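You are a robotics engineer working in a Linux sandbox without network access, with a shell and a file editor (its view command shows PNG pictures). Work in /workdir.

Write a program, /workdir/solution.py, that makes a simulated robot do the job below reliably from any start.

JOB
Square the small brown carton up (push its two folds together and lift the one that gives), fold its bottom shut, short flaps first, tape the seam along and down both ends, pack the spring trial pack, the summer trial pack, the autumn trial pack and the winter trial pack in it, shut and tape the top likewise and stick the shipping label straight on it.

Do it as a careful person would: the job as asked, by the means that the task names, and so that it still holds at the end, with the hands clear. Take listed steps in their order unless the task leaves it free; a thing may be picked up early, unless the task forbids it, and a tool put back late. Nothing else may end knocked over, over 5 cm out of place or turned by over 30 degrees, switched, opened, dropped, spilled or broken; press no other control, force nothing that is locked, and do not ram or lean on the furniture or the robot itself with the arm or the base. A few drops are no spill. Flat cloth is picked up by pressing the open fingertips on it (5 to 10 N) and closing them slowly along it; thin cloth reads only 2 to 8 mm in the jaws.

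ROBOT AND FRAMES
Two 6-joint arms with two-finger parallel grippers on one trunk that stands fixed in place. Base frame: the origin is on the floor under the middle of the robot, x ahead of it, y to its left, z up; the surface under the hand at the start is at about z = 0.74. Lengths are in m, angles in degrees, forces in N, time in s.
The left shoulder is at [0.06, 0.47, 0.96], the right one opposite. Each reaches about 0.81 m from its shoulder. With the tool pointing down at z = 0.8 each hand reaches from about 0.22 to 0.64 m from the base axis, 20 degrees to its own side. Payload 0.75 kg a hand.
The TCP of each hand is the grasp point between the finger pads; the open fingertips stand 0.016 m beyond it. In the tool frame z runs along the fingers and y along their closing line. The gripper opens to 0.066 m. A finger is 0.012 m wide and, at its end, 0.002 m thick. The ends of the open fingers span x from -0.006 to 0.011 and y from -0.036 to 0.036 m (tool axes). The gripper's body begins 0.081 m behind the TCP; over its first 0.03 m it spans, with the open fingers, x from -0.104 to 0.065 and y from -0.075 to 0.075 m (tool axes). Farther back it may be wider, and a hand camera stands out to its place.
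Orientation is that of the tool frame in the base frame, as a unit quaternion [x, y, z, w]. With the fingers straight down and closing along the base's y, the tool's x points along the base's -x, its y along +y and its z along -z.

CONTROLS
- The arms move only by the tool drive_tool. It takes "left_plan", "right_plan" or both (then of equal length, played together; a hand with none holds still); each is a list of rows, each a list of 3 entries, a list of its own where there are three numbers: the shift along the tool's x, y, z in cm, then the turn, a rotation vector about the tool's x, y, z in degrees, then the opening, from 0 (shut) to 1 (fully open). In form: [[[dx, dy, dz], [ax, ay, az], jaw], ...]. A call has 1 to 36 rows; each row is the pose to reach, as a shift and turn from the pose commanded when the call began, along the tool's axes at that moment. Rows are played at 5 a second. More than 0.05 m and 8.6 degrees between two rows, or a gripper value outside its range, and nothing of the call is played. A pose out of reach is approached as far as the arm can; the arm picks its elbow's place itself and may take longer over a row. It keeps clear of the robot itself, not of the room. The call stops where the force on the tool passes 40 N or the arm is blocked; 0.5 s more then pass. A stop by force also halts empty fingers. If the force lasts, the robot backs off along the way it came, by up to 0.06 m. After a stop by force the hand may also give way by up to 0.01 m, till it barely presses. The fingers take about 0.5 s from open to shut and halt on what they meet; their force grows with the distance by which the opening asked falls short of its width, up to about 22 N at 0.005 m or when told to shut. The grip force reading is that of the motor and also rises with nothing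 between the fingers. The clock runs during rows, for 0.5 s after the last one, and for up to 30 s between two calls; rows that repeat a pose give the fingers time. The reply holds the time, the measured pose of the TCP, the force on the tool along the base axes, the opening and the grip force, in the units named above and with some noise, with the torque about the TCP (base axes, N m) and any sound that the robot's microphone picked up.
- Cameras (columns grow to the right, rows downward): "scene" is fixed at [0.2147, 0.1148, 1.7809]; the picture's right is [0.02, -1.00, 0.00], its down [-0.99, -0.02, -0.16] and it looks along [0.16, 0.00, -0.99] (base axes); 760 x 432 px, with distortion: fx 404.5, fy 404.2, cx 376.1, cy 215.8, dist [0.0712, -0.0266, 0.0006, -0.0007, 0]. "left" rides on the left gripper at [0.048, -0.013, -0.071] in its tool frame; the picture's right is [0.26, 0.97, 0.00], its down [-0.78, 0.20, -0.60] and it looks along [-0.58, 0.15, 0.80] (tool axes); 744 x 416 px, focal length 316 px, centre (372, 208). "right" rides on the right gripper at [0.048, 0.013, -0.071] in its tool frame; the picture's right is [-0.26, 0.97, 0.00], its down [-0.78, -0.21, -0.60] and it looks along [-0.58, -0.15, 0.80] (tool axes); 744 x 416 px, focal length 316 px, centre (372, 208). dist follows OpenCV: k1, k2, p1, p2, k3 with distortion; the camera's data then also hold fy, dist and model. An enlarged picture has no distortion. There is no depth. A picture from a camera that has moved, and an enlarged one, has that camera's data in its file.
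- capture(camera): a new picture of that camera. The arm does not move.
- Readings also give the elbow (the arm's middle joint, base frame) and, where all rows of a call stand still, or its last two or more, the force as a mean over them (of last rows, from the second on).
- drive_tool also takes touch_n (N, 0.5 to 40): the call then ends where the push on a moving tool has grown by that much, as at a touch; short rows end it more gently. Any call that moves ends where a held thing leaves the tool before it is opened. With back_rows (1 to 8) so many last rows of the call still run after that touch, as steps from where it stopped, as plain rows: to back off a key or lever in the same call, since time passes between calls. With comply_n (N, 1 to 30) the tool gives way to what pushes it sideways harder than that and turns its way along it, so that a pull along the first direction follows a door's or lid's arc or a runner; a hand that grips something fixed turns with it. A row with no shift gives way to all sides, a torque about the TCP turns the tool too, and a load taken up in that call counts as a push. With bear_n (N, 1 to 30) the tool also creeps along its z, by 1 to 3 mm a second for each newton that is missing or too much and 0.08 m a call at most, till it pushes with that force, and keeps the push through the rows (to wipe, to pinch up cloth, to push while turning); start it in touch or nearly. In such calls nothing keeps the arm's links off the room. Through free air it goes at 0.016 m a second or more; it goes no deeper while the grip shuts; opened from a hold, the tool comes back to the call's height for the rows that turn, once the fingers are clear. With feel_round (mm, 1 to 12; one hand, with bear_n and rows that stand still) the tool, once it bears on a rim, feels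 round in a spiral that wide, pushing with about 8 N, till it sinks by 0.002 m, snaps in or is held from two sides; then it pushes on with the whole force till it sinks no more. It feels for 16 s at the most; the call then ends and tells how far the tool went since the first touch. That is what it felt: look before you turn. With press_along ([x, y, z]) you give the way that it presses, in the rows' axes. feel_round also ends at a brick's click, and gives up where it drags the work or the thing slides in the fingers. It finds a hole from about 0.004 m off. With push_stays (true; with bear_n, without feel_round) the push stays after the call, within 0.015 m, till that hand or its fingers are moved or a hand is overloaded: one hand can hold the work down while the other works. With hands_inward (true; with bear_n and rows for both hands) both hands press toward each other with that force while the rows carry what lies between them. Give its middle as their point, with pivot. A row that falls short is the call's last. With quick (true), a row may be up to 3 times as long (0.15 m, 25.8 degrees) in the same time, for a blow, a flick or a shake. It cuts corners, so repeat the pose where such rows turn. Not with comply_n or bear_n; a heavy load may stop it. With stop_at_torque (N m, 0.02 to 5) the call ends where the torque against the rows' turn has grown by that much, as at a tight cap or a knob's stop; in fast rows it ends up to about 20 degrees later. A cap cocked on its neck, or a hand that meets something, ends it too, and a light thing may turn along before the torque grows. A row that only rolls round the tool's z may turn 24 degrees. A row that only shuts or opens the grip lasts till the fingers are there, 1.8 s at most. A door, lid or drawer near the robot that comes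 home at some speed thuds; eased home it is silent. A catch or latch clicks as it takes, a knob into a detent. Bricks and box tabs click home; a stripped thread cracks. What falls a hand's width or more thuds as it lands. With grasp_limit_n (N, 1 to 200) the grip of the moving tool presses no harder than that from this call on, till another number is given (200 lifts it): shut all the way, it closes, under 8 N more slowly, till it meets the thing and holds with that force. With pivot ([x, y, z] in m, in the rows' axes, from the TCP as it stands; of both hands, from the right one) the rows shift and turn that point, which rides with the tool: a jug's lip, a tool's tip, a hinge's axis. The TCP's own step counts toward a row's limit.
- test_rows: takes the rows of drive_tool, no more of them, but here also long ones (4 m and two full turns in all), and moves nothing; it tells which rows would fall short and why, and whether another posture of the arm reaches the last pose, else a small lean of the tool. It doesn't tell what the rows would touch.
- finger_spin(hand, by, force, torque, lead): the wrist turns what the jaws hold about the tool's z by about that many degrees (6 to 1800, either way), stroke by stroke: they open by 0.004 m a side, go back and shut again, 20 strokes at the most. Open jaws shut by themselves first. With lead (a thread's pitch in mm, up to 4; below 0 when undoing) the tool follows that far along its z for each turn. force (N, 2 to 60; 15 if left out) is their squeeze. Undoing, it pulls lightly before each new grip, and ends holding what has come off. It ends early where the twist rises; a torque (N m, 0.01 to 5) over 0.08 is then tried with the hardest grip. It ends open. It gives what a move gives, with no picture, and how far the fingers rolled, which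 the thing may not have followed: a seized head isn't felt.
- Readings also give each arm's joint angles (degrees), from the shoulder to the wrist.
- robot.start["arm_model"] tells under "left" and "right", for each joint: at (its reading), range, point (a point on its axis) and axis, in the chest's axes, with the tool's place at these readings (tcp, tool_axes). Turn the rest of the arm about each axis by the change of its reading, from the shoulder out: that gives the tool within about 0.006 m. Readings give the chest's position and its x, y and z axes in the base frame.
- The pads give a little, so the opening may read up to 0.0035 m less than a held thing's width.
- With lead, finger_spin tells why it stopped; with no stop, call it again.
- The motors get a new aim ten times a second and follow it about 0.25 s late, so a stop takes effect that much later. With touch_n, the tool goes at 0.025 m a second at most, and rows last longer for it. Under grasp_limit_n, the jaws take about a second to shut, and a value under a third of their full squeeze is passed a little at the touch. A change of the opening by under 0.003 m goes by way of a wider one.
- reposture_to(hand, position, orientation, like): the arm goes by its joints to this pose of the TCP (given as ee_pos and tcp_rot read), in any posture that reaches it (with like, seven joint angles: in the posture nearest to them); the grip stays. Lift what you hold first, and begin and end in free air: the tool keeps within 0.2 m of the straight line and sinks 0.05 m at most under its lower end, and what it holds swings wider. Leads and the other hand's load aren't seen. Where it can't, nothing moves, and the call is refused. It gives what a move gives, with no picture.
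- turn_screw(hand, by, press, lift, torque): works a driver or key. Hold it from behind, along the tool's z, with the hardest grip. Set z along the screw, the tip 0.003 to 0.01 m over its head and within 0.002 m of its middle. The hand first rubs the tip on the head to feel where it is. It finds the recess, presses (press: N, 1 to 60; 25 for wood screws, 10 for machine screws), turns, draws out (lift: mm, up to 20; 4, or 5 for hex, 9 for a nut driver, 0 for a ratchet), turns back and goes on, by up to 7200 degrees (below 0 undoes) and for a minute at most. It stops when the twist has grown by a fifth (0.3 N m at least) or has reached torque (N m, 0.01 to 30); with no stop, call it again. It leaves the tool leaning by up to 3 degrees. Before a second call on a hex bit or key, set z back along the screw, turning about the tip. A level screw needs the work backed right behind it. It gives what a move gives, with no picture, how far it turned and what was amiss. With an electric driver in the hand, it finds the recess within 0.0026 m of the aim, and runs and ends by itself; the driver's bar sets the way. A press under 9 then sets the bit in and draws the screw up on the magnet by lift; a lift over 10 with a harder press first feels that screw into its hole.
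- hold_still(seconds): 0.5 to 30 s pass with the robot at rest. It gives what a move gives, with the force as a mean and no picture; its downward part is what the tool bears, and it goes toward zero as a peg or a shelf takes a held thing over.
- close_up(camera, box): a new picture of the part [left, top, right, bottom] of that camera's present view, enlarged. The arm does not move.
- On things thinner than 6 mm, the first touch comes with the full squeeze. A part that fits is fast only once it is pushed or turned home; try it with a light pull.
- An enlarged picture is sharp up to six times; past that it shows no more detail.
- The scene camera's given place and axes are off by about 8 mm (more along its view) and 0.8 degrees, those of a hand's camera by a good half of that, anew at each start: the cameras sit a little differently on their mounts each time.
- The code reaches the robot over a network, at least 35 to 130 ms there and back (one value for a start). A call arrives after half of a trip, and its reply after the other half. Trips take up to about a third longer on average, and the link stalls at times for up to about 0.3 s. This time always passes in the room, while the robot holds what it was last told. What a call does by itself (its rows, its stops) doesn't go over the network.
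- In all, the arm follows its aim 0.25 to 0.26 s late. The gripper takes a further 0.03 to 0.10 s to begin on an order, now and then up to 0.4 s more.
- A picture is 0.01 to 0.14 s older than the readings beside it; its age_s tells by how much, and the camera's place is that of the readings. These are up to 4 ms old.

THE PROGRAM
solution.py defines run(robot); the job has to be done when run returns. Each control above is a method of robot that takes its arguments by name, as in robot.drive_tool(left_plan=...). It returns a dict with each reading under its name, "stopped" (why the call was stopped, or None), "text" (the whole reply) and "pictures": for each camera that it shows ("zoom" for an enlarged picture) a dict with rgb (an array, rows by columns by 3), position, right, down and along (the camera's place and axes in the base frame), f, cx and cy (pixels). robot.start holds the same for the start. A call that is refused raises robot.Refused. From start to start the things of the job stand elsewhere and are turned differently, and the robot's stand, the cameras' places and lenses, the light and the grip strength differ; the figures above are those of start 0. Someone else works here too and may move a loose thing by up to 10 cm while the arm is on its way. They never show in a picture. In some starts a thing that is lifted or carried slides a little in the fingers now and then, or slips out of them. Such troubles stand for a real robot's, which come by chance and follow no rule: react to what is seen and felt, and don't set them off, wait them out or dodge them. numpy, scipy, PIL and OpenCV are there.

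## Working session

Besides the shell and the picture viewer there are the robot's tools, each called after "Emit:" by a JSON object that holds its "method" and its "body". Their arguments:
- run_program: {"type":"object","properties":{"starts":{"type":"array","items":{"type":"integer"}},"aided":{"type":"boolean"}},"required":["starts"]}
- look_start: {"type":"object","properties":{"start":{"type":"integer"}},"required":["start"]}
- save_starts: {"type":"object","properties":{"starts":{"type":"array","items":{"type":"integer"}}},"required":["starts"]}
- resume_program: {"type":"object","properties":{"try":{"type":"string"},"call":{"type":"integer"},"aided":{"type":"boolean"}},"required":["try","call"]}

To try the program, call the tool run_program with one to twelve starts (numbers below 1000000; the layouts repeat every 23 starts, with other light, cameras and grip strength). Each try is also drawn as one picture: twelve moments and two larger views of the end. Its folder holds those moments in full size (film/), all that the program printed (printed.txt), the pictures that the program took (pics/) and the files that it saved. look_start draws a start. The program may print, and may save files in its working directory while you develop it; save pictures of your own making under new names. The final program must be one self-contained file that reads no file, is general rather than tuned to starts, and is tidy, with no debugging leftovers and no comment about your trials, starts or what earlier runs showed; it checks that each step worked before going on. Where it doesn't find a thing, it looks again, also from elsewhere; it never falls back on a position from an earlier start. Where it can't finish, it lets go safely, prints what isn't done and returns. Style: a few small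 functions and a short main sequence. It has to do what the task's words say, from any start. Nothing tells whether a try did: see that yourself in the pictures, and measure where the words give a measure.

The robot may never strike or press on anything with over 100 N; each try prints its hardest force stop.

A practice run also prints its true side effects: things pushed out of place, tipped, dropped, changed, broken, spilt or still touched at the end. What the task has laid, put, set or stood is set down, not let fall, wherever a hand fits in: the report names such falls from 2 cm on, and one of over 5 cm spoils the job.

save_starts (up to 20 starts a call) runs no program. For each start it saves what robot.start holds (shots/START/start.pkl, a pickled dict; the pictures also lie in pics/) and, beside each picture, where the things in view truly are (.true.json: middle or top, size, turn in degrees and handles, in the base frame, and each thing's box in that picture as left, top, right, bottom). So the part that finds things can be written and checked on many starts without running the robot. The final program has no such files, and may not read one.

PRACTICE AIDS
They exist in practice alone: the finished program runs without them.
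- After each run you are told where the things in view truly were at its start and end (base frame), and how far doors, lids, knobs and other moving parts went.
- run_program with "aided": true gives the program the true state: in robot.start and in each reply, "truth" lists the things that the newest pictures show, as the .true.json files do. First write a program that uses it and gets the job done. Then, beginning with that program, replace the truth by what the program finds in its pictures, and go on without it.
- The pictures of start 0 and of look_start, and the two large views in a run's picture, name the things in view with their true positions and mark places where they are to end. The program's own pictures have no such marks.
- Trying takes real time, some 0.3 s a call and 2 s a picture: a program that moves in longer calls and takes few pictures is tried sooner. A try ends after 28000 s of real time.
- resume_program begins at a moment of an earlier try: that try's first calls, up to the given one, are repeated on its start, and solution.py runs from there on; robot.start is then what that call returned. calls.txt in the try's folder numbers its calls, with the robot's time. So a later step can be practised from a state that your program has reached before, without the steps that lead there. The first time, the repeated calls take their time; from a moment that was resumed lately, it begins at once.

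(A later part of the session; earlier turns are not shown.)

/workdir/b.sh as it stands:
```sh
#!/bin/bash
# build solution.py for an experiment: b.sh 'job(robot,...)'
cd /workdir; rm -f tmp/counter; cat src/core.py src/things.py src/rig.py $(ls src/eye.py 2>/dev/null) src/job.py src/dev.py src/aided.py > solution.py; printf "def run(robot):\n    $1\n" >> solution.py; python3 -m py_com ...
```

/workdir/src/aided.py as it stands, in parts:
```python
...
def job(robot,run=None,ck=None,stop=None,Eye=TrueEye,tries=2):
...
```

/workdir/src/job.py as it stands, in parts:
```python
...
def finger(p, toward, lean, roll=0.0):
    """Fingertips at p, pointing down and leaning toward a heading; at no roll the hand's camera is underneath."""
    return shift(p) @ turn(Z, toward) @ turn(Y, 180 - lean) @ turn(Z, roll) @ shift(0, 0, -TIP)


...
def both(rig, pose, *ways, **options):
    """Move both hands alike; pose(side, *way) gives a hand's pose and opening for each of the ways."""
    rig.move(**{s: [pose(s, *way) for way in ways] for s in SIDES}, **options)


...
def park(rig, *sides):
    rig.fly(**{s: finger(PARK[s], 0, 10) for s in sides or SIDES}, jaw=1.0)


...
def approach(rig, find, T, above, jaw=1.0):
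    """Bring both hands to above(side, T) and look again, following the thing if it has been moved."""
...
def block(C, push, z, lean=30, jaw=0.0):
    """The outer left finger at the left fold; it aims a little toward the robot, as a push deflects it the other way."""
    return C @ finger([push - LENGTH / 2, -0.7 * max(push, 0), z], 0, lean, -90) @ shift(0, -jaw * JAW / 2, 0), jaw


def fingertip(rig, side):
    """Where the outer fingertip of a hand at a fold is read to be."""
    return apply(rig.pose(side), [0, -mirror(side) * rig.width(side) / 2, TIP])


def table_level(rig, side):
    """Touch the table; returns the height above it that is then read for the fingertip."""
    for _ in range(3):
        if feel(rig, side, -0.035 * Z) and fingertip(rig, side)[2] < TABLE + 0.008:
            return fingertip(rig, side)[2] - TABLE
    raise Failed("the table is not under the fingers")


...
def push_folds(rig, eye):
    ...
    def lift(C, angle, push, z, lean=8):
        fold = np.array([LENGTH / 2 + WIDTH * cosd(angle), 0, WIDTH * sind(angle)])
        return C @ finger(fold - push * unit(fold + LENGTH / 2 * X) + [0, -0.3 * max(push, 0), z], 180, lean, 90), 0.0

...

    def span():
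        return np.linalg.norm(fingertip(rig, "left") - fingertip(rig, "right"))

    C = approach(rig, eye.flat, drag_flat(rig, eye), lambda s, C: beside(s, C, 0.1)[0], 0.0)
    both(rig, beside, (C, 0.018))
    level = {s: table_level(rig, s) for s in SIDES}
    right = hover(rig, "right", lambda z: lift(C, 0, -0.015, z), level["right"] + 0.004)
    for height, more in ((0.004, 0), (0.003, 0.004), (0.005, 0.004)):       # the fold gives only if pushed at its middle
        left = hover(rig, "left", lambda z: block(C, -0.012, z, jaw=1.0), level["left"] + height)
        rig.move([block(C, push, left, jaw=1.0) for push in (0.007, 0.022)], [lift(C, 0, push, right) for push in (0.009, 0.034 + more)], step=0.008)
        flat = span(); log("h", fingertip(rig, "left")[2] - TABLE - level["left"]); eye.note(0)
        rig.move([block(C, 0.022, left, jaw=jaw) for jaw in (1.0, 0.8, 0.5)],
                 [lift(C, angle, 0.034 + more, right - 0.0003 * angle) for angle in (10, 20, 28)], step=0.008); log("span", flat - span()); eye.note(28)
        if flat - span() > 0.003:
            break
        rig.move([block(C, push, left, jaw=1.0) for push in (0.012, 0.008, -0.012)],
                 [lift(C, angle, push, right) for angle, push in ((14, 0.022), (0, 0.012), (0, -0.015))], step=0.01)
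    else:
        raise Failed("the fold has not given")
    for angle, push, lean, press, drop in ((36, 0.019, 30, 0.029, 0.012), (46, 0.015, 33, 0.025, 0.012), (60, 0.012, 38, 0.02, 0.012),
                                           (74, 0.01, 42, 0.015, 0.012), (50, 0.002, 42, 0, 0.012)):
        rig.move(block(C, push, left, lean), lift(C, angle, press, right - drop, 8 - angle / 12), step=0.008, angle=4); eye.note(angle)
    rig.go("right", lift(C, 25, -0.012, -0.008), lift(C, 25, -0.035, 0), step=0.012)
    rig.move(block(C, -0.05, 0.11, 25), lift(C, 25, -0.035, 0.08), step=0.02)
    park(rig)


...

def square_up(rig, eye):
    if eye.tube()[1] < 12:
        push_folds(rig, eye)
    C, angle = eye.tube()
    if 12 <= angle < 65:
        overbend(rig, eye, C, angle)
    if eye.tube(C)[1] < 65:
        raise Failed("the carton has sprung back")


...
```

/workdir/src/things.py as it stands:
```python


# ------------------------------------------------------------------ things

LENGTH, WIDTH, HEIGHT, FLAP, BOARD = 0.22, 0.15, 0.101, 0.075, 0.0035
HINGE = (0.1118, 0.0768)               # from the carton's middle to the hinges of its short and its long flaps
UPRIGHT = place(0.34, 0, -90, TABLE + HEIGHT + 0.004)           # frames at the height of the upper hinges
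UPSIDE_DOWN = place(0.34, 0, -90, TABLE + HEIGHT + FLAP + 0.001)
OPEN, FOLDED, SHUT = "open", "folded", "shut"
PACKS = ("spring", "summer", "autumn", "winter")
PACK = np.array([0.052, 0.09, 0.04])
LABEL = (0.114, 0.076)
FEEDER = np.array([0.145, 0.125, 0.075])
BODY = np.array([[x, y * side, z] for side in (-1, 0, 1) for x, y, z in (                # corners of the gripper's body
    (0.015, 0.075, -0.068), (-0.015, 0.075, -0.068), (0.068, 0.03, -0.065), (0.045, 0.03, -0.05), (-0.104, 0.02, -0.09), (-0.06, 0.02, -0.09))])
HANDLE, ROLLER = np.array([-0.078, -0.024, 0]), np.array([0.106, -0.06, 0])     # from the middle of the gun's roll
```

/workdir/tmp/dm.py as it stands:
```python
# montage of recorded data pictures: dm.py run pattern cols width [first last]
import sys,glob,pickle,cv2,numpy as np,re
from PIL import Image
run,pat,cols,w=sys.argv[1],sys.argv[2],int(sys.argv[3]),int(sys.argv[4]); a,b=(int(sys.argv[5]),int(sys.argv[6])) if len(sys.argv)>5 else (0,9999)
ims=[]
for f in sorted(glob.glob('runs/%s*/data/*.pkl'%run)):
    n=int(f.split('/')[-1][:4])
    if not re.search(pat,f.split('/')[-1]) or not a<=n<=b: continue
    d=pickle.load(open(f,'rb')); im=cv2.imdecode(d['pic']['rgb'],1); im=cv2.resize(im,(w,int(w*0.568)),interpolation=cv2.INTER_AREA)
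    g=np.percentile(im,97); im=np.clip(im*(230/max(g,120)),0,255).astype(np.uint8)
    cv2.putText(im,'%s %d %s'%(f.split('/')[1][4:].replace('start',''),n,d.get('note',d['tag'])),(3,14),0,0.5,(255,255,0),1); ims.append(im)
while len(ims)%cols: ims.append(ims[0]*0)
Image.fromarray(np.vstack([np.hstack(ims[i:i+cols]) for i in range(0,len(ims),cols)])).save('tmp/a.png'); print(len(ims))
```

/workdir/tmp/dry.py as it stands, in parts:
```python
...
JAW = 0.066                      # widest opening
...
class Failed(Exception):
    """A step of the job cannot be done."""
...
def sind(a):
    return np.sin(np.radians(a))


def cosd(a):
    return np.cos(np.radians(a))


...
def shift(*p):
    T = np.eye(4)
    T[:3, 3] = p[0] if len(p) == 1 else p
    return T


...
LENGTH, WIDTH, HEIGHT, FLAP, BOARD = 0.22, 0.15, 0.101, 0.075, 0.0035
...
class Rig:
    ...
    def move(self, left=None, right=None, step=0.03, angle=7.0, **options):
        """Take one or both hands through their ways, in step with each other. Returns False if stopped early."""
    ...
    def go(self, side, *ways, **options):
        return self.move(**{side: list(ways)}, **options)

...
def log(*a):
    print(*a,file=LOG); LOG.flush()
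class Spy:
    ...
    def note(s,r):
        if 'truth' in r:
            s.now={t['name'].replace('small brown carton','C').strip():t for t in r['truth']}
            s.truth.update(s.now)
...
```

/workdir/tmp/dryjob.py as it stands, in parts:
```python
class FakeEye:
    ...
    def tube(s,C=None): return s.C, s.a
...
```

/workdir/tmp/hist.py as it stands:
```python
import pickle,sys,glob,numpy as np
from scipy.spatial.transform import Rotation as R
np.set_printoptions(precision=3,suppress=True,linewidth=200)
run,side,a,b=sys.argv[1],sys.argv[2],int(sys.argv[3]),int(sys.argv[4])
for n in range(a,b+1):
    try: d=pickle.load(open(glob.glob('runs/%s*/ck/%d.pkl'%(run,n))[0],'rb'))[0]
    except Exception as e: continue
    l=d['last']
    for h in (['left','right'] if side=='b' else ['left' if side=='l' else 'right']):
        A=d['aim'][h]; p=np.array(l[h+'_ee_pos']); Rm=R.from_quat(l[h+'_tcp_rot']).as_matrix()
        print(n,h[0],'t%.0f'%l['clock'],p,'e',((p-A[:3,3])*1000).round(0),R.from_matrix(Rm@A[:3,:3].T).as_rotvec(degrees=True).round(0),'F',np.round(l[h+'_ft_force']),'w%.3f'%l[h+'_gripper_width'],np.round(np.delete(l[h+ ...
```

View /workdir/tmp/a.png

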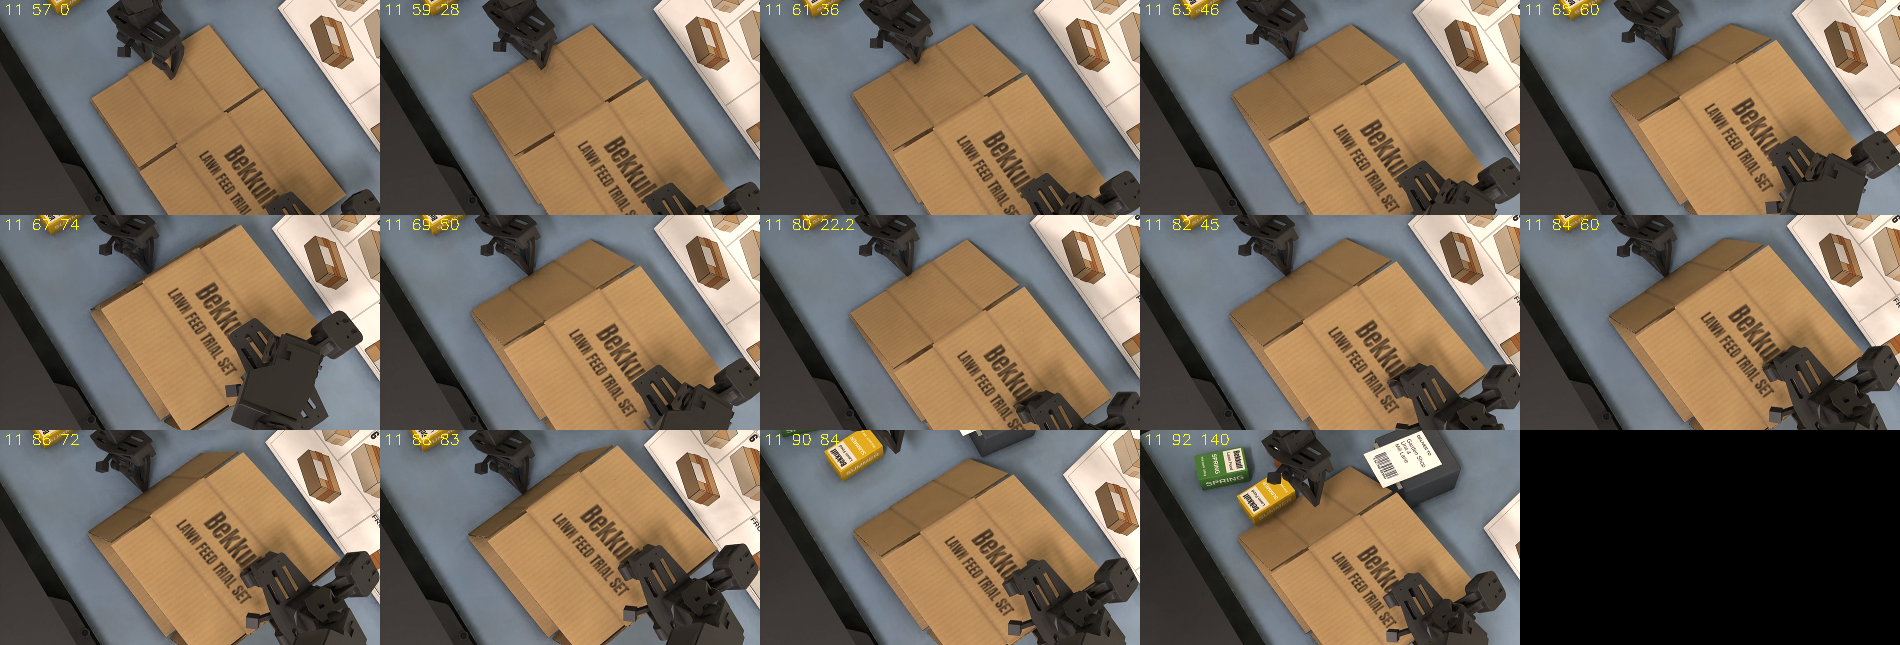

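```bash
cd /workdir && python3 tmp/hist.py 077_start11 r 56 90 | awk 'NR%2==1' | cut -c1-130; python3 tmp/hist.py 077_start10 r 56 64 | cut -c1-130; python3 tmp/hist.py 077_start11 l 78 88 | awk 'NR%2==0'| cut -c1-130
```

```text
56 r t94 [ 0.408 -0.325  0.76 ] e [ 14. -34.   2.] [-0. -0. -3.] F [ -6. -22.  14.] w0.000 [ 19  27 117  13  34   9] 
58 r t96 [ 0.407 -0.318  0.804] e [ 13. -44.  -9.] [-1.  1. -4.] F [ -1. -23.   3.] w0.000 [ 20  21 115   9  42  16] 
60 r t97 [ 0.408 -0.308  0.817] e [ 12. -40. -10.] [-2.  1. -4.] F [  0. -19.  -1.] w0.000 [ 23  20 112   5  47  22] 
62 r t99 [ 0.411 -0.293  0.842] e [ 15. -38.  -4.] [-1.  0. -4.] F [ -4. -19.   8.] w0.000 [ 26  19 109   3  51  25] 
64 r t100 [ 0.416 -0.263  0.873] e [ 19. -32.   6.] [-1. -1. -3.] F [ -4. -18.  16.] w0.000 [ 30  18 103   2  57  30] 
66 r t102 [ 0.415 -0.216  0.9  ] e [ 17. -15.  17.] [ 1. -3. -2.] F [ -3. -12.  20.] w0.000 [35 18 97  1 61 35] 
68 r t105 [ 0.412 -0.277  0.86 ] e [ 7. -7. -0.] [-0. -1. -2.] F [ 5. -2.  3.] w0.000 [ 27  17 107   4  54  25] 
70 r t107 [ 0.408 -0.34   0.821] e [ 2.  6. -4.] [ 1. -0. -1.] F [ 3.  1. -3.] w0.000 [ 16  18 117  12  44   6] 
72 r t113 [ 0.267 -0.426  1.034] e [ 0.  4. -2.] [ 1. -1. -0.] F [2. 2. 1.] w0.066 [ 13 -35 127  -1  78  14] 
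74 r t113 [ 0.267 -0.426  1.034] e [ 0.  4. -2.] [ 1. -1. -0.] F [2. 2. 1.] w0.066 [ 13 -35 127  -1  78  14] 
76 r t118 [ 0.413 -0.357  0.882] e [-4.  4.  0.] [ 1. -0. -0.] F [-3. -0.  1.] w0.066 [  2  12 116  37  58 -22] 
78 r t121 [ 0.418 -0.309  0.805] e [4. 5. 5.] [ 1. -1. -1.] F [-1.  0.  1.] w0.066 [  9  24 117  46  44 -28] stopped in row 8 (lef
80 r t123 [ 0.422 -0.28   0.81 ] e [  9. -12.   8.] [ 0. -1. -2.] F [-4. -9.  5.] w0.066 [ 14  24 116  47  42 -23] 
82 r t125 [ 0.427 -0.247  0.854] e [ 15. -18.   5.] [ 0. -2. -2.] F [ -1. -11.   6.] w0.066 [ 19  19 112  42  45 -11] 
84 r t127 [ 0.432 -0.224  0.875] e [ 21. -25.   7.] [ 0. -3. -2.] F [ -2. -15.   8.] w0.066 [ 22  18 108  38  46  -5] 
86 r t128 [ 0.437 -0.212  0.885] e [ 27. -33.   8.] [-0. -4. -2.] F [ -2. -19.  10.] w0.066 [ 23  18 106  37  47  -1] 
88 r t130 [ 0.443 -0.201  0.892] e [ 34. -40.  13.] [-0. -4. -2.] F [ -3. -23.  14.] w0.066 [ 25  19 103  36  47   1] 
90 r t133 [ 0.413 -0.16   0.887] e [3. 1. 8.] [ 0. -1. -1.] F [-0. -1.  1.] w0.066 [ 31  20 103  36  47   6] 
56 r t90 [ 0.414 -0.323  0.763] e [ 13. -39.   1.] [ 0.  0. -6.] F [ -2. -20.   2.] w0.000 [ 18  27 115  14  36   8] 
57 r t90 [ 0.414 -0.323  0.763] e [ 13. -39.   1.] [ 0.  0. -6.] F [ -2. -20.   2.] w0.000 [ 18  27 115  14  36   8] 
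58 r t92 [ 0.413 -0.316  0.811] e [ 13. -49.  -7.] [-1.  1. -7.] F [ -1. -24.   3.] w0.000 [ 20  21 113  10  44  14] 
59 r t92 [ 0.413 -0.316  0.811] e [ 13. -49.  -7.] [-1.  1. -7.] F [ -1. -24.   3.] w0.000 [ 20  21 113  10  44  14] 
60 r t93 [ 0.416 -0.309  0.821] e [ 15. -49. -10.] [-1.  1. -6.] F [  1. -21.  -2.] w0.000 [ 22  21 110   6  48  20] 
61 r t93 [ 0.416 -0.309  0.821] e [ 15. -49. -10.] [-1.  1. -6.] F [  1. -21.  -2.] w0.000 [ 22  21 110   6  48  20] 
62 r t95 [ 0.419 -0.301  0.841] e [ 18. -53.  -9.] [-1.  1. -6.] F [  1. -22.  -1.] w0.000 [ 24  20 108   4  53  22] 
63 r t95 [ 0.419 -0.301  0.841] e [ 18. -53.  -9.] [-1.  1. -6.] F [  1. -22.  -1.] w0.000 [ 24  20 108   4  53  22] 
64 r t96 [ 0.422 -0.303  0.846] e [0. 0. 0.] [0. 0. 0.] F [ 4. -1.  1.] w0.000 [ 24  20 106   3  54  23] stopped in row 3 (right h
79 l t123 [0.411 0.048 0.761] e [15.  2.  8.] [-1. -2.  1.] F [-3.  9.  9.] w0.000 [ 40  44  96  78  29 -25] 
81 l t125 [0.412 0.05  0.76 ] e [16.  4.  8.] [-1. -2.  2.] F [-2. 10. 10.] w0.000 [ 40  44  96  78  29 -25] 
83 l t127 [0.414 0.051 0.76 ] e [17.  5.  8.] [-1. -2.  2.] F [-3. 10. 10.] w0.000 [ 40  44  96  78  29 -25] 
85 l t128 [0.415 0.053 0.76 ] e [19.  7.  7.] [-1. -2.  2.] F [-3. 11. 11.] w0.000 [ 40  44  96  78  29 -25] 
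87 l t130 [0.417 0.055 0.76 ] e [21.  9.  7.] [-1. -2.  2.] F [-4. 13. 11.] w0.000 [ 39  44  96  78  30 -25] 
```

```bash
cd /workdir && python3 - <<'EOF'
s=open('src/job.py').read()
s=s.replace('''[lift(C, angle, 0.034 + more, right - 0.0003 * angle) for angle in (10, 20, 28)], step=0.008); log''','''[lift(C, angle, push + more, right - drop, lean) for angle, push, drop, lean in (
                     (10, 0.034, 0.002, 8), (19, 0.033, 0.003, 10), (27, 0.028, 0.004, 20))], step=0.008, angle=4); log''')
a=s.index('    for angle, push, lean, press, drop in ((36'); b=s.index('def square_up')
new='''    for angle, push, lean, press in ((36, 0.016, 30, 0.024), (48, 0.013, 33, 0.021), (60, 0.012, 38, 0.019), (76, 0.01, 42, 0.018), (50, 0.002, 42, 0.004)):
        rig.move(block(C, push, left, lean), lift(C, angle, press, right - 0.012, 30), step=0.008, angle=4); eye.note(angle)
    rig.go("right", lift(C, 25, -0.008, -0.012, 30), lift(C, 25, -0.035, 0, 25), step=0.012)
    rig.move(block(C, -0.05, 0.11, 25), lift(C, 25, -0.035, 0.08), step=0.02)
    park(rig)


def overbend(rig, eye, C, start):
    """Raise the right fold between the open fingers and, bearing down on it, swing the carton well past square."""
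    def astride(C, angle, push, drop):
        steep = max(angle, 60)
        u = LENGTH / 2 + WIDTH * cosd(angle) - min(drop, 0.027) * cosd(steep) / sind(steep)
        p = [u - push, -0.6 * max(push, 0), max(0.025, WIDTH * sind(angle) - drop)]
        return C @ finger(p, 180, 30, 90) @ shift(0, JAW / 2, 0), 1.0

    def beside(side, C, z):
        return block(C, -0.022, z) if side == "left" else astride(C, start, -0.035, 0.038 - z)

    C = approach(rig, lambda C: eye.tube(C)[0], C, lambda s, C: beside(s, C, 0.1)[0])
    both(rig, beside, (C, 0.018))
    stop = block(C, 0.008, table_level(rig, "left"), 42)
    rig.move(stop, [astride(C, angle, 0.014, 0.015) for angle in (start, 35, 48, 60, 70) if angle >= start], step=0.008); eye.note(70)
    for angle in (82, 88, 94, 100):
        rig.go("right", astride(C, angle, 0.012, 0.017), step=0.008); eye.note(angle); log((fingertip(rig, "right") - fingertip(rig, "left")) @ C[:3, 0])
        if (fingertip(rig, "right") - fingertip(rig, "left")) @ C[:3, 0] < LENGTH + 0.018:
            break
    else:
        raise Failed("the walls do not come upright")
    rig.go("right", astride(C, angle, 0.008, 0.048), step=0.008); eye.note(90)
    rig.go("left", block(C, -0.04, 0.015, 42), block(C, -0.12, 0.11), step=0.015); eye.note(91)
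    rig.go("right", *[astride(C, angle, 0.005, drop) for angle, drop in ((102, 0.048), (114, 0.045), (127, 0.041), (140, 0.038))], step=0.008); eye.note(140)
    rig.go("right", *[astride(C, *way) for way in ((120, 0, 0.027), (100, -0.005, 0.02), (80, -0.015, 0.01), (80, -0.03, -0.05))], step=0.012)
    park(rig)


'''
s=s[:a]+new+s[b:]
s=s.replace("for height, more in ((0.004, 0), (0.003, 0.004), (0.005, 0.004)):","for height, more in ((0.0045, 0), (0.0055, 0.003), (0.0035, 0.003)):")
open('src/job.py','w').write(s)
EOF
./b.sh 'job(robot,stop=8)'
```

```text
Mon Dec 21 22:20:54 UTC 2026
```

Emit:
{"method": "run_program", "body": {"starts": [11,10,20,14], "aided": true}}

```text
start 11: the program ran to its end; ended at 338 s after 196 calls; force stops 0; side effects: none; picture: runs/078_start11/film.png
truly, at the start (base frame, m): small brown carton middle [0.387, -0.12, 0.742], turned -88.0 degrees; spring trial pack middle [0.31, 0.357, 0.76], turned -109.0 degrees; small brown carton inside top [0.343, -0.122, 0.818], turned -88.0 degrees; summer trial pack middle [0.29, 0.193, 0.76], turned 73.0 degrees; autumn trial pack middle [0.442, 0.344, 0.76], turned 149.0 degrees; winter trial pack middle [0.438, 0.142, 0.76], turned 128.0 degrees; shipping label middle [0.575, 0.172, 0.815], turned -97.0 degrees; small brown carton left wall middle [0.386, -0.085, 0.748], turned to 2.0 degrees (shut 90.0, open 0.0); small brown carton left bottom flap middle [0.301, -0.088, 0.748], turned to 0.0 degrees (shut 90.0, open 0.0); small brown carton front bottom flap middle [0.298, -0.123, 0.742], turned to 0.0 degrees (shut 90.0, open 0.0); small brown carton left top flap middle [0.471, -0.083, 0.748], turned to 0.0 degrees (shut 90.0, open 0.0); small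 brown carton front top flap middle [0.476, -0.118, 0.742], turned to 0.0 degrees (shut 90.0, open 0.0); small brown carton back wall middle [0.392, -0.27, 0.751], turned to 178.0 degrees (shut 90.0, open 0.0); small brown carton back bottom flap middle [0.303, -0.273, 0.751], turned to 0.0 degrees (shut 90.0, open 0.0); small brown carton back top flap middle [0.48, -0.267, 0.751], turned to 0.0 degrees (shut 90.0, open 0.0); label feeder middle [0.601, 0.168, 0.777], turned -97.0 degrees
truly, at the end (base frame, m): small brown carton middle [0.354, -0.119, 0.866], turned -52.0 degrees; spring trial pack middle [0.31, 0.357, 0.76], turned -109.0 degrees; small brown carton inside top [0.415, -0.073, 0.911], turned -52.0 degrees; summer trial pack middle [0.35, 0.237, 0.76], turned 92.0 degrees; autumn trial pack middle [0.442, 0.344, 0.76], turned 149.0 degrees; winter trial pack middle [0.553, 0.395, 0.76], turned 32.0 degrees; shipping label middle [0.575, 0.172, 0.815], turned -97.0 degrees; small brown carton front bottom flap middle [0.37, -0.107, 0.949], turned to 32.6 degrees (shut 90.0, open 0.0); small brown carton right bottom flap middle [0.46, -0.131, 0.916], turned to 85.3 degrees (shut 90.0, open 0.0); red tape gun middle [0.548, -0.515, 0.767], turned 125.0 degrees; small brown carton right wall middle [0.483, -0.161, 0.866], turned to 89.9 degrees (shut 90.0, open 0.0); small brown carton front top flap middle [0.353, -0.12, 0.778], turned to -1.2 degrees (shut 90.0, open 0.0); small brown carton right top flap middle [0.483, -0.161, 0.782], turned to 0.0 degrees (shut 90.0, open 0.0); small brown carton back bottom flap middle [0.458, -0.039, 0.948], turned to 35.1 degrees (shut 90.0, open 0.0); small brown carton left bottom flap middle [0.37, -0.014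, 0.916], turned to 85.3 degrees (shut 90.0, open 0.0)
truly, parts that move: small brown carton left wall turns from 90 (shut) to 0 (open) degrees: 2 at the start, 2 to 135 on the way, 89.9 at the end; small brown carton left bottom flap turns from 90 (shut) to 0 (open) degrees: 0 at the start, -2.4 to 103.7 on the way, 85.3 at the end; small brown carton front bottom flap turns from 90 (shut) to 0 (open) degrees: 0 at the start, 0 to 72.6 on the way, 32.6 at the end; small brown carton left top flap turns from 90 (shut) to 0 (open) degrees: 0 at the start, 0 to 0 on the way, 0 at the end; small brown carton front top flap turns from 90 (shut) to 0 (open) degrees: 0 at the start, -2.4 to 1 on the way, -1.2 at the end; small brown carton back wall turns from 90 (shut) to 0 (open) degrees: 178 at the start, 45 to 178 on the way, 90.1 at the end; small brown carton back bottom flap turns from 90 (shut) to 0 (open) degrees: 0 at the start, -3.4 to 76.1 on the way, 35.1 at the end; small brown carton back top flap turns from 90 (shut) to 0 (open) degrees: 0 at the start, -1.7 to 4.2 on the way, -0 at the end
tape seam: the long flaps are not pressed flat
tape seam: the tape gun has slipped out of the fingers

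start 10: the program ran to its end; ended at 117 s after 81 calls; force stops 0; side effects: none; picture: runs/078_start10/film.png
truly, at the start (base frame, m): spring trial pack middle [0.246, 0.255, 0.76], turned -58.0 degrees; small brown carton inside top [0.272, -0.116, 0.818], turned -56.0 degrees; summer trial pack middle [0.389, 0.41, 0.76], turned -66.0 degrees; autumn trial pack middle [0.405, 0.235, 0.76], turned -62.0 degrees; winter trial pack middle [0.312, 0.11, 0.76], turned -147.0 degrees; shipping label middle [0.526, 0.193, 0.815], turned -108.0 degrees; small brown carton left wall middle [0.289, -0.062, 0.748], turned to 2.0 degrees (shut 90.0, open 0.0); small brown carton left top flap middle [0.36, -0.015, 0.748], turned to 0.0 degrees (shut 90.0, open 0.0); small brown carton front top flap middle [0.383, -0.042, 0.742], turned to 0.0 degrees (shut 90.0, open 0.0); small brown carton left bottom flap middle [0.218, -0.109, 0.748], turned to 0.0 degrees (shut 90.0, open 0.0); small brown carton front bottom flap middle [0.235, -0.14, 0.742], turned to 0.0 degrees (shut 90.0, open 0.0); small brown carton back wall middle [0.392, -0.216, 0.751], turned to 178.0 degrees (shut 90.0, open 0.0); small brown carton back top flap middle [0.466, -0.167, 0.751], turned to 0.0 degrees (shut 90.0, open 0.0); label feeder middle [0.551, 0.185, 0.777], turned -108.0 degrees; small brown carton back bottom flap middle [0.318, -0.265, 0.751], turned to 0.0 degrees (shut 90.0, open 0.0); small brown carton right wall middle [0.411, -0.245, 0.744], turned to 2.0 degrees (shut 90.0, open 0.0)
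truly, at the end (base frame, m): small brown carton middle [0.401, -0.027, 0.742], turned -89.0 degrees; spring trial pack middle [0.246, 0.255, 0.76], turned -58.0 degrees; small brown carton inside top [0.357, -0.028, 0.818], turned -89.0 degrees; autumn trial pack middle [0.405, 0.235, 0.76], turned -62.0 degrees; winter trial pack middle [0.532, 0.42, 0.76], turned -91.0 degrees; shipping label middle [0.526, 0.193, 0.815], turned -108.0 degrees; red tape gun middle [0.429, -0.423, 0.769], turned 22.0 degrees; small brown carton right bottom flap middle [0.321, -0.214, 0.746], turned to -0.1 degrees (shut 90.0, open 0.0); small brown carton back bottom flap middle [0.316, -0.178, 0.754], turned to 0.0 degrees (shut 90.0, open 0.0); small brown carton right wall middle [0.405, -0.212, 0.746], turned to 3.2 degrees (shut 90.0, open 0.0); small brown carton back wall middle [0.405, -0.176, 0.754], turned to 176.8 degrees (shut 90.0, open 0.0); small brown carton right top flap middle [0.49, -0.21, 0.746], turned to -0.1 degrees (shut 90.0, open 0.0); small brown carton back top flap middle [0.493, -0.174, 0.754], turned to 0.0 degrees (shut 90.0, open 0.0)
truly, parts that move: small brown carton left wall turns from 90 (shut) to 0 (open) degrees: 2 at the start, 2 to 24.8 on the way, 3.2 at the end; small brown carton left top flap turns from 90 (shut) to 0 (open) degrees: 0 at the start, 0 to 0 on the way, -0 at the end; small brown carton front top flap turns from 90 (shut) to 0 (open) degrees: 0 at the start, 0 to 0.1 on the way, 0.1 at the end; small brown carton left bottom flap turns from 90 (shut) to 0 (open) degrees: 0 at the start, 0 to 0 on the way, -0 at the end; small brown carton front bottom flap turns from 90 (shut) to 0 (open) degrees: 0 at the start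, 0 to 0.1 on the way, 0.1 at the end; small brown carton back wall turns from 90 (shut) to 0 (open) degrees: 178 at the start, 155.2 to 178 on the way, 176.8 at the end; small brown carton back top flap turns from 90 (shut) to 0 (open) degrees: 0 at the start, 0 to 0 on the way, 0 at the end; small brown carton back bottom flap turns from 90 (shut) to 0 (open) degrees: 0 at the start, 0 to 0 on the way, 0 at the end
square up: stopped in row 4 (right hand): the arm was blocked; the commanded pose is now the measured one
square up: stopped in row 1 (right hand): the arm was blocked (hand on something outside); the commanded pose is now the measured one

start 20: the program ran to its end; ended at 105 s after 71 calls; force stops 2, the hardest at 43 N; side effects: none; picture: runs/078_start20/film.png
truly, at the start (base frame, m): small brown carton middle [0.4, -0.045, 0.742], turned -90.0 degrees; spring trial pack middle [0.305, 0.27, 0.76], turned -88.0 degrees; small brown carton inside top [0.355, -0.045, 0.818], turned -90.0 degrees; summer trial pack middle [0.377, 0.191, 0.76], turned -106.0 degrees; autumn trial pack middle [0.43, 0.27, 0.76], turned -91.0 degrees; winter trial pack middle [0.441, 0.348, 0.76], turned 96.0 degrees; shipping label middle [0.555, 0.23, 0.815], turned -90.0 degrees; small brown carton left bottom flap middle [0.315, -0.01, 0.748], turned to 0.0 degrees (shut 90.0, open 0.0); small brown carton left wall middle [0.4, -0.01, 0.748], turned to 2.0 degrees (shut 90.0, open 0.0); small brown carton front bottom flap middle [0.311, -0.045, 0.742], turned to 0.0 degrees (shut 90.0, open 0.0); small brown carton left top flap middle [0.485, -0.01, 0.748], turned to 0.0 degrees (shut 90.0, open 0.0); small brown carton front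 top flap middle [0.489, -0.045, 0.742], turned to 0.0 degrees (shut 90.0, open 0.0); small brown carton back bottom flap middle [0.311, -0.195, 0.751], turned to 0.0 degrees (shut 90.0, open 0.0); small brown carton back wall middle [0.4, -0.195, 0.751], turned to 178.0 degrees (shut 90.0, open 0.0); small brown carton back top flap middle [0.489, -0.195, 0.751], turned to 0.0 degrees (shut 90.0, open 0.0); label feeder middle [0.581, 0.23, 0.777], turned -90.0 degrees
truly, at the end (base frame, m): small brown carton middle [0.445, 0.021, 0.742], turned -95.0 degrees; spring trial pack middle [0.305, 0.27, 0.76], turned -88.0 degrees; summer trial pack middle [0.311, 0.42, 0.76], turned -89.0 degrees; autumn trial pack middle [0.43, 0.306, 0.76], turned -88.0 degrees; winter trial pack middle [0.442, 0.358, 0.76], turned 92.0 degrees; shipping label middle [0.555, 0.23, 0.815], turned -90.0 degrees; red tape gun middle [0.414, -0.476, 0.769], turned 10.0 degrees; small brown carton left bottom flap middle [0.369, 0.132, 0.818], turned to 0.0 degrees (shut 90.0, open 0.0); small brown carton right bottom flap middle [0.349, -0.091, 0.818], turned to -0.1 degrees (shut 90.0, open 0.0); small brown carton left wall middle [0.454, 0.124, 0.818], turned to 83.5 degrees (shut 90.0, open 0.0); small brown carton right wall middle [0.434, -0.099, 0.818], turned to 83.5 degrees (shut 90.0, open 0.0); small brown carton back bottom flap middle [0.355, 0.012, 0.895], turned to 0.0 degrees (shut 90.0, open 0.0)
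truly, parts that move: small brown carton left bottom flap turns from 90 (shut) to 0 (open) degrees: 0 at the start, 0 to 0 on the way, 0 at the end; small brown carton left wall turns from 90 (shut) to 0 (open) degrees: 2 at the start, 2 to 135 on the way, 83.5 at the end; small brown carton front bottom flap turns from 90 (shut) to 0 (open) degrees: 0 at the start, 0 to 1.4 on the way, 1.2 at the end; small brown carton left top flap turns from 90 (shut) to 0 (open) degrees: 0 at the start, 0 to 11.8 on the way, 5.2 at the end; small brown carton front top flap turns from 90 (shut) to 0 (open) degrees: 0 at the start, 0 to 0.1 on the way, 0.1 at the end; small brown carton back bottom flap turns from 90 (shut) to 0 (open) degrees: 0 at the start, 0 to 0 on the way, 0 at the end; small brown carton back wall turns from 90 (shut) to 0 (open) degrees: 178 at the start, 45 to 178 on the way, 96.5 at the end; small brown carton back top flap turns from 90 (shut) to 0 (open) degrees: 0 at the start, -1.3 to 0 on the way, -1.3 at the end
square up: stopped in row 5 (left hand): the force on the tool passed its limit at 43 N (the readings are from after the stop); the commanded pose is now the measured one
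square up: stopped in row 17 (right hand): the force on the tool passed its limit at 41 N (the readings are from after the stop); the commanded pose is now the measured one

start 14: the program ran to its end; ended at 171 s after 111 calls; force stops 0; side effects: none; picture: runs/078_start14/film.png
truly, at the start (base frame, m): small brown carton middle [0.462, -0.097, 0.742], turned -69.0 degrees; spring trial pack middle [0.413, 0.293, 0.76], turned -151.0 degrees; small brown carton inside top [0.42, -0.113, 0.818], turned -69.0 degrees; summer trial pack middle [0.403, 0.133, 0.76], turned -70.0 degrees; autumn trial pack middle [0.547, 0.334, 0.76], turned -167.0 degrees; winter trial pack middle [0.548, 0.189, 0.76], turned -131.0 degrees; shipping label middle [0.674, 0.184, 0.815], turned -108.0 degrees; small brown carton left bottom flap middle [0.37, -0.095, 0.748], turned to 0.0 degrees (shut 90.0, open 0.0); small brown carton left wall middle [0.449, -0.064, 0.748], turned to 2.0 degrees (shut 90.0, open 0.0); small brown carton front bottom flap middle [0.379, -0.129, 0.742], turned to 0.0 degrees (shut 90.0, open 0.0); small brown carton left top flap middle [0.528, -0.033, 0.748], turned to 0.0 degrees (shut 90.0, open 0.0); small brown carton front top flap middle [0.545, -0.065, 0.742], turned to 0.0 degrees (shut 90.0, open 0.0); small brown carton back bottom flap middle [0.433, -0.269, 0.751], turned to 0.0 degrees (shut 90.0, open 0.0); small brown carton back wall middle [0.516, -0.237, 0.751], turned to 178.0 degrees (shut 90.0, open 0.0); small brown carton back top flap middle [0.598, -0.205, 0.751], turned to 0.0 degrees (shut 90.0, open 0.0); label feeder middle [0.699, 0.175, 0.777], turned -108.0 degrees
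truly, at the end (base frame, m): small brown carton middle [0.492, -0.014, 0.742], turned -86.0 degrees; spring trial pack middle [0.413, 0.293, 0.76], turned -151.0 degrees; small brown carton inside top [0.447, -0.018, 0.818], turned -86.0 degrees; summer trial pack middle [0.423, 0.42, 0.76], turned -89.0 degrees; autumn trial pack middle [0.547, 0.334, 0.76], turned -167.0 degrees; winter trial pack middle [0.554, 0.441, 0.76], turned -89.0 degrees; shipping label middle [0.674, 0.184, 0.815], turned -108.0 degrees; red tape gun middle [0.512, -0.476, 0.769], turned -7.0 degrees; small brown carton right bottom flap middle [0.421, -0.205, 0.745], turned to 0.0 degrees (shut 90.0, open 0.0); small brown carton back bottom flap middle [0.415, -0.171, 0.752], turned to 0.3 degrees (shut 90.0, open 0.0); small brown carton right wall middle [0.506, -0.199, 0.745], turned to 2.5 degrees (shut 90.0, open 0.0)
truly, parts that move: small brown carton left bottom flap turns from 90 (shut) to 0 (open) degrees: 0 at the start, 0 to 0.1 on the way, 0.1 at the end; small brown carton left wall turns from 90 (shut) to 0 (open) degrees: 2 at the start, 2 to 22.4 on the way, 2.5 at the end; small brown carton front bottom flap turns from 90 (shut) to 0 (open) degrees: 0 at the start, 0 to 0.1 on the way, 0 at the end; small brown carton left top flap turns from 90 (shut) to 0 (open) degrees: 0 at the start, 0 to 0.1 on the way, 0.1 at the end; small brown carton front top flap turns from 90 (shut) to 0 (open) degrees: 0 at the start, 0 to 0.1 on the way, 0 at the end; small brown carton back bottom flap turns from 90 (shut) to 0 (open) degrees: 0 at the start, 0 to 0.3 on the way, 0.3 at the end; small brown carton back wall turns from 90 (shut) to 0 (open) degrees: 178 at the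 start, 157.7 to 178 on the way, 177.5 at the end; small brown carton back top flap turns from 90 (shut) to 0 (open) degrees: 0 at the start, 0 to 0.1 on the way, 0.1 at the end
square up: stopped in row 4 (right hand): the arm was blocked; the commanded pose is now the measured one
square up: stopped in row 3 (right hand): the arm was blocked (hand on something outside); the commanded pose is now the measured one
```

```bash
cd /workdir; for s in 10 20 14; do echo == $s; sed -n '/== 4/,$p' runs/078_start$s/log.txt | grep -v -E "LIMIT|tube|PRINT" | cut -c1-110 | head -30; done;  sed -n '/== 4/,$p' runs/078_start11/log.txt | cut -c1-150 | grep -v tube
```

```text
== 10
== 4 squaring the carton up
h 0.0023536402981158
    0 2 [ 0.387 -0.055] -85 [-12  29  18] [ -2 -21   6]
span 0.009645925490714247
    28 22 [ 0.393 -0.059] -86 [-1 20 16] [  4 -23   4]
    36 24 [ 0.391 -0.052] -86 [ 0 13 13] [  5 -21   0]
  #48 drive_tool: stopped in row 4 (right hand): the arm was blocked; the commanded pose is now the measured |
h 0.0026060963941185733
    0 3 [ 0.395 -0.041] -87 [-11  27  18] [  1 -22   3]
span 0.011743124597667853
    28 24 [ 0.401 -0.045] -88 [ 0 19 16] [  4 -22   6]
    36 24 [ 0.399 -0.037] -89 [ 1 14 14] [  5 -22  -1]
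    48 25 [ 0.401 -0.036] -88 [-3 17 16] [  0 -24  -2]
  #77 drive_tool: stopped in row 1 (right hand): the arm was blocked (hand on something outside); the comman |
GAVE UP squaring the carton up stopped in row 1 (right hand): the arm was blocked (hand on something outside);
== 20
== 4 squaring the carton up
h 0.0024270444758692777
    0 2 [ 0.406 -0.042] -90 [-8 21 11] [ -3 -19   1]
span 0.0093300092881492
    28 24 [ 0.414 -0.042] -92 [ 5 11  9] [  3 -18   3]
    36 21 [ 0.415 -0.032] -92 [ 3 11 12] [  2 -19  -2]
    48 19 [ 0.417 -0.03 ] -91 [-1 14 10] [ -2 -23   0]
    60 24 [ 0.425 -0.022] -92 [-1 19 11] [ -1 -25   1]
  #46 drive_tool: stopped in row 5 (left hand): the force on the tool passed its limit at 43 N (the readings |
    70 72 [0.433 0.003] -94 [ 1  5 10] [-4 -6  1]
    82 85 [0.435 0.001] -93 [1 4 8] [-2 -6  2]
0.23370233432505214
    90 92 [0.438 0.002] -92 [-1  6 13] [-2 -5 20]
    91 92 [0.438 0.002] -92 [ 3 -1 -3] [-1 -4 20]
  #67 drive_tool: stopped in row 17 (right hand): the force on the tool passed its limit at 41 N (the readin |
GAVE UP squaring the carton up stopped in row 17 (right hand): the force on the tool passed its limit at 41 N 
== 14
== 4 squaring the carton up
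h 0.0026859695981685805
    0 2 [ 0.454 -0.049] -88 [-8 18  8] [ -5 -14   4]
span 0.010201098858874491
    28 22 [ 0.463 -0.048] -89 [5 9 8] [  4 -12   0]
    36 11 [ 0.464 -0.044] -88 [5 6 8] [  5 -15  -1]
    48 9 [ 0.464 -0.042] -88 [3 9 8] [  1 -16  -1]
  #76 drive_tool: stopped in row 4 (right hand): the arm was blocked; the commanded pose is now the measured |
h 0.0022678623620264737
    0 3 [ 0.474 -0.037] -86 [-8 16  7] [ -2 -12   0]
span 0.011213458590818515
    28 22 [ 0.482 -0.038] -87 [4 8 8] [  6 -11  -1]
    36 9 [ 0.483 -0.032] -86 [6 7 7] [  6 -12  -2]
    48 5 [ 0.484 -0.029] -86 [2 9 9] [  0 -15   0]
    60 5 [ 0.489 -0.022] -85 [-1 13  6] [  0 -19   3]
  #107 drive_tool: stopped in row 3 (right hand): the arm was blocked (hand on something outside); the comman 
GAVE UP squaring the carton up stopped in row 3 (right hand): the arm was blocked (hand on something outside);
== 4 squaring the carton up
h 0.0020622129866232353
    0 2 [ 0.402 -0.062] -89 [-9 26 14] [ -4 -22  14]
span 0.006978139077723544
    28 22 [ 0.412 -0.063] -90 [ 3 15 12] [  2 -22   5]
    36 24 [ 0.414 -0.054] -90 [ 2 12 11] [  4 -20   1]
    48 38 [ 0.416 -0.052] -91 [-1 17 18] [ -2 -18   6]
    60 50 [ 0.417 -0.052] -91 [-6 24 22] [ -6 -21  14]
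    76 83 [ 0.403 -0.076] -89 [1 3 4] [-4 -3  1]
    50 52 [ 0.405 -0.072] -88 [ 2 -2  0] [1 0 0]
    70 69 [ 0.412 -0.078] -88 [-3  7  9] [ 0 -7  2]
    82 84 [ 0.411 -0.079] -88 [1 3 1] [-2 -4  2]
0.2267292067395166
    90 93 [ 0.412 -0.079] -87 [-1  6  2] [-7 -8 22]
    91 94 [ 0.412 -0.079] -87 [ 4 -2 -2] [-3 -3 17]
    140 135 [ 0.42 -0.06] -88 [4 0 0] [ -7 -11  20]
CK s5 call 93 t 143.4
== 5 standing it on end
CK s6 call 105 t 165.0
== 6 folding the bottom
  box #106 open [ 0.338 -0.027  0.917] -91 {'l': -1, 'r': 0, 'n': 1, 'f': -1} wall 90 tilt 90
  box #108 open [ 0.338 -0.027  0.917] -91 {'l': -1, 'r': 0, 'n': 1, 'f': -1} wall 90 tilt 90
    short #111 [ 0.341 -0.02 ] -91 [96, 89, 1, -1] [-1  1  6] [1 0 6] 
    tucked #114 [ 0.343 -0.022] -88 [104, 86, 40, -1] [-4  3  9] [-3  0  8] 
    out #120 [ 0.333 -0.028] -90 [86, 88, 16, 48] [ 0 -1  4] [1 0 0] 
    near #122 [ 0.334 -0.029] -91 [89, 89, 71, 76] [-2  4 10] [ 0 -3  0] 
    on #126 [ 0.321 -0.024] -89 [89, 88, 73, 62] [2 0 8] [0 0 1] 
    both #128 [ 0.325 -0.032] -88 [88, 88, 70, 68] [-1  7 23] [ 4  1 -3] 
  box #131 folded [ 0.297 -0.031  0.917] -84 {'l': 86, 'r': 86, 'n': 39, 'f': 37} wall 90 tilt 90
CK s7 call 131 t 220.6
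== 7 taping the bottom
  box #133 folded [ 0.297 -0.031  0.917] -84 {'l': 86, 'r': 86, 'n': 39, 'f': 37} wall 90 tilt 90
  box #140 folded [ 0.368 -0.122  0.917] -40 {'l': 86, 'r': 86, 'n': 39, 'f': 37} wall 90 tilt 90
  gun ([0.418, -0.505, 0.769], 16.0, 0, [[0.332, -0.547, 0.769]])
  box #153 folded [ 0.368 -0.122  0.917] -40 {'l': 86, 'r': 86, 'n': 39, 'f': 37} wall 90 tilt 90
  box #157 shut [ 0.394 -0.1    0.917] -47 {'l': 92, 'r': 85, 'n': 33, 'f': 36} wall 90 tilt 90
PRINT tape seam: the long flaps are not pressed flat
  box #173 folded [ 0.389 -0.099  0.917] -45 {'l': 85, 'r': 85, 'n': 33, 'f': 35} wall 90 tilt 90
  gun ([0.417, -0.491, 0.769], 17.0, 0, [[0.332, -0.534, 0.769]])
  box #187 folded [ 0.389 -0.099  0.917] -45 {'l': 85, 'r': 85, 'n': 33, 'f': 35} wall 90 tilt 90
  box #191 shut [ 0.415 -0.077  0.917] -52 {'l': 87, 'r': 85, 'n': 35, 'f': 36} wall 90 tilt 90
  #192 drive_tool: stopped in row 6 (left hand): the held thing left the tool; the commanded pose is now the  | 
PRINT tape seam: the tape gun has slipped out of the fingers
  #193 drive_tool:  | heard: thud
GAVE UP taping the bottom the tape gun has slipped out of the fingers
```

```bash
cd /workdir && python3 tmp/dm.py 078_start11 'note|box' 4 470 106 160; python3 tmp/hist.py 078_start11 l 122 129 | cut -c1-130;  python3 tmp/hist.py 078_start11 l 152 157 | cut -c1-130
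```

```text
16
122 l t198 [0.366 0.071 0.934] e [ 2. -2. 12.] [-2.  1. -0.] F [-2.  4. 10.] w0.003 [ 37  28 124 134  69 -63] 
123 l t201 [0.383 0.125 0.954] e [ 2. -2. -3.] [-0.  0.  0.] F [ 3. -2. -3.] w0.019 [ 26  19 124 113  63  -9] 
124 l t204 [0.353 0.01  0.988] e [ 0. -1.  7.] [-0. -1. -0.] F [ 1. -2.  1.] w0.066 [ 51  22  79  22  56 131] 
125 l t207 [0.348 0.011 0.949] e [10.  0. 14.] [-1. -2.  1.] F [ 2. -0.  8.] w0.043 [ 51  22  86  24  48 128] 
126 l t207 [0.348 0.011 0.949] e [10.  0. 14.] [-1. -2.  1.] F [ 2. -0.  8.] w0.043 [ 51  22  86  24  48 128] 
127 l t210 [0.35  0.007 0.943] e [12. -4. 36.] [-4. -3.  0.] F [-1.  7. 23.] w0.040 [ 51  23  88  27  44 124] 
128 l t210 [0.35  0.007 0.943] e [12. -4. 36.] [-4. -3.  0.] F [-1.  7. 23.] w0.040 [ 51  23  88  27  44 124] 
129 l t214 [0.339 0.012 1.017] e [  0.   1. -13.] [ 1. -0.  0.] F [ 1. -1. -3.] w0.066 [ 52  20  76  20  63 136] 
152 l t261 [ 0.305 -0.069  1.05 ] e [-2.  2. -0.] [ 0. -0. -0.] F [-2.  6. -1.] w0.066 [ 72  27  61 -21  62  36] 
153 l t261 [ 0.305 -0.069  1.05 ] e [-2.  2. -0.] [ 0. -0. -0.] F [-2.  6. -1.] w0.066 [ 72  27  61 -21  62  36] 
154 l t262 [ 0.307 -0.073  1.002] e [-1. -2.  7.] [-0. -1. -0.] F [-0. -0.  2.] w0.066 [ 72  28  69 -23  53  41] 
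155 l t263 [ 0.307 -0.071  0.996] e [-1. -1.  7.] [-1. -1. -0.] F [ 1. -1.  3.] w0.066 [ 71  28  70 -23  52  41] 
156 l t266 [ 0.304 -0.08   0.932] e [-3. -9. 23.] [-2. -2. -0.] F [-3.  2. 13.] w0.037 [ 72  32  77 -29  41  49] 
157 l t266 [ 0.304 -0.08   0.932] e [-3. -9. 23.] [-2. -2. -0.] F [-3.  2. 13.] w0.037 [ 72  32  77 -29  41  49] 
```

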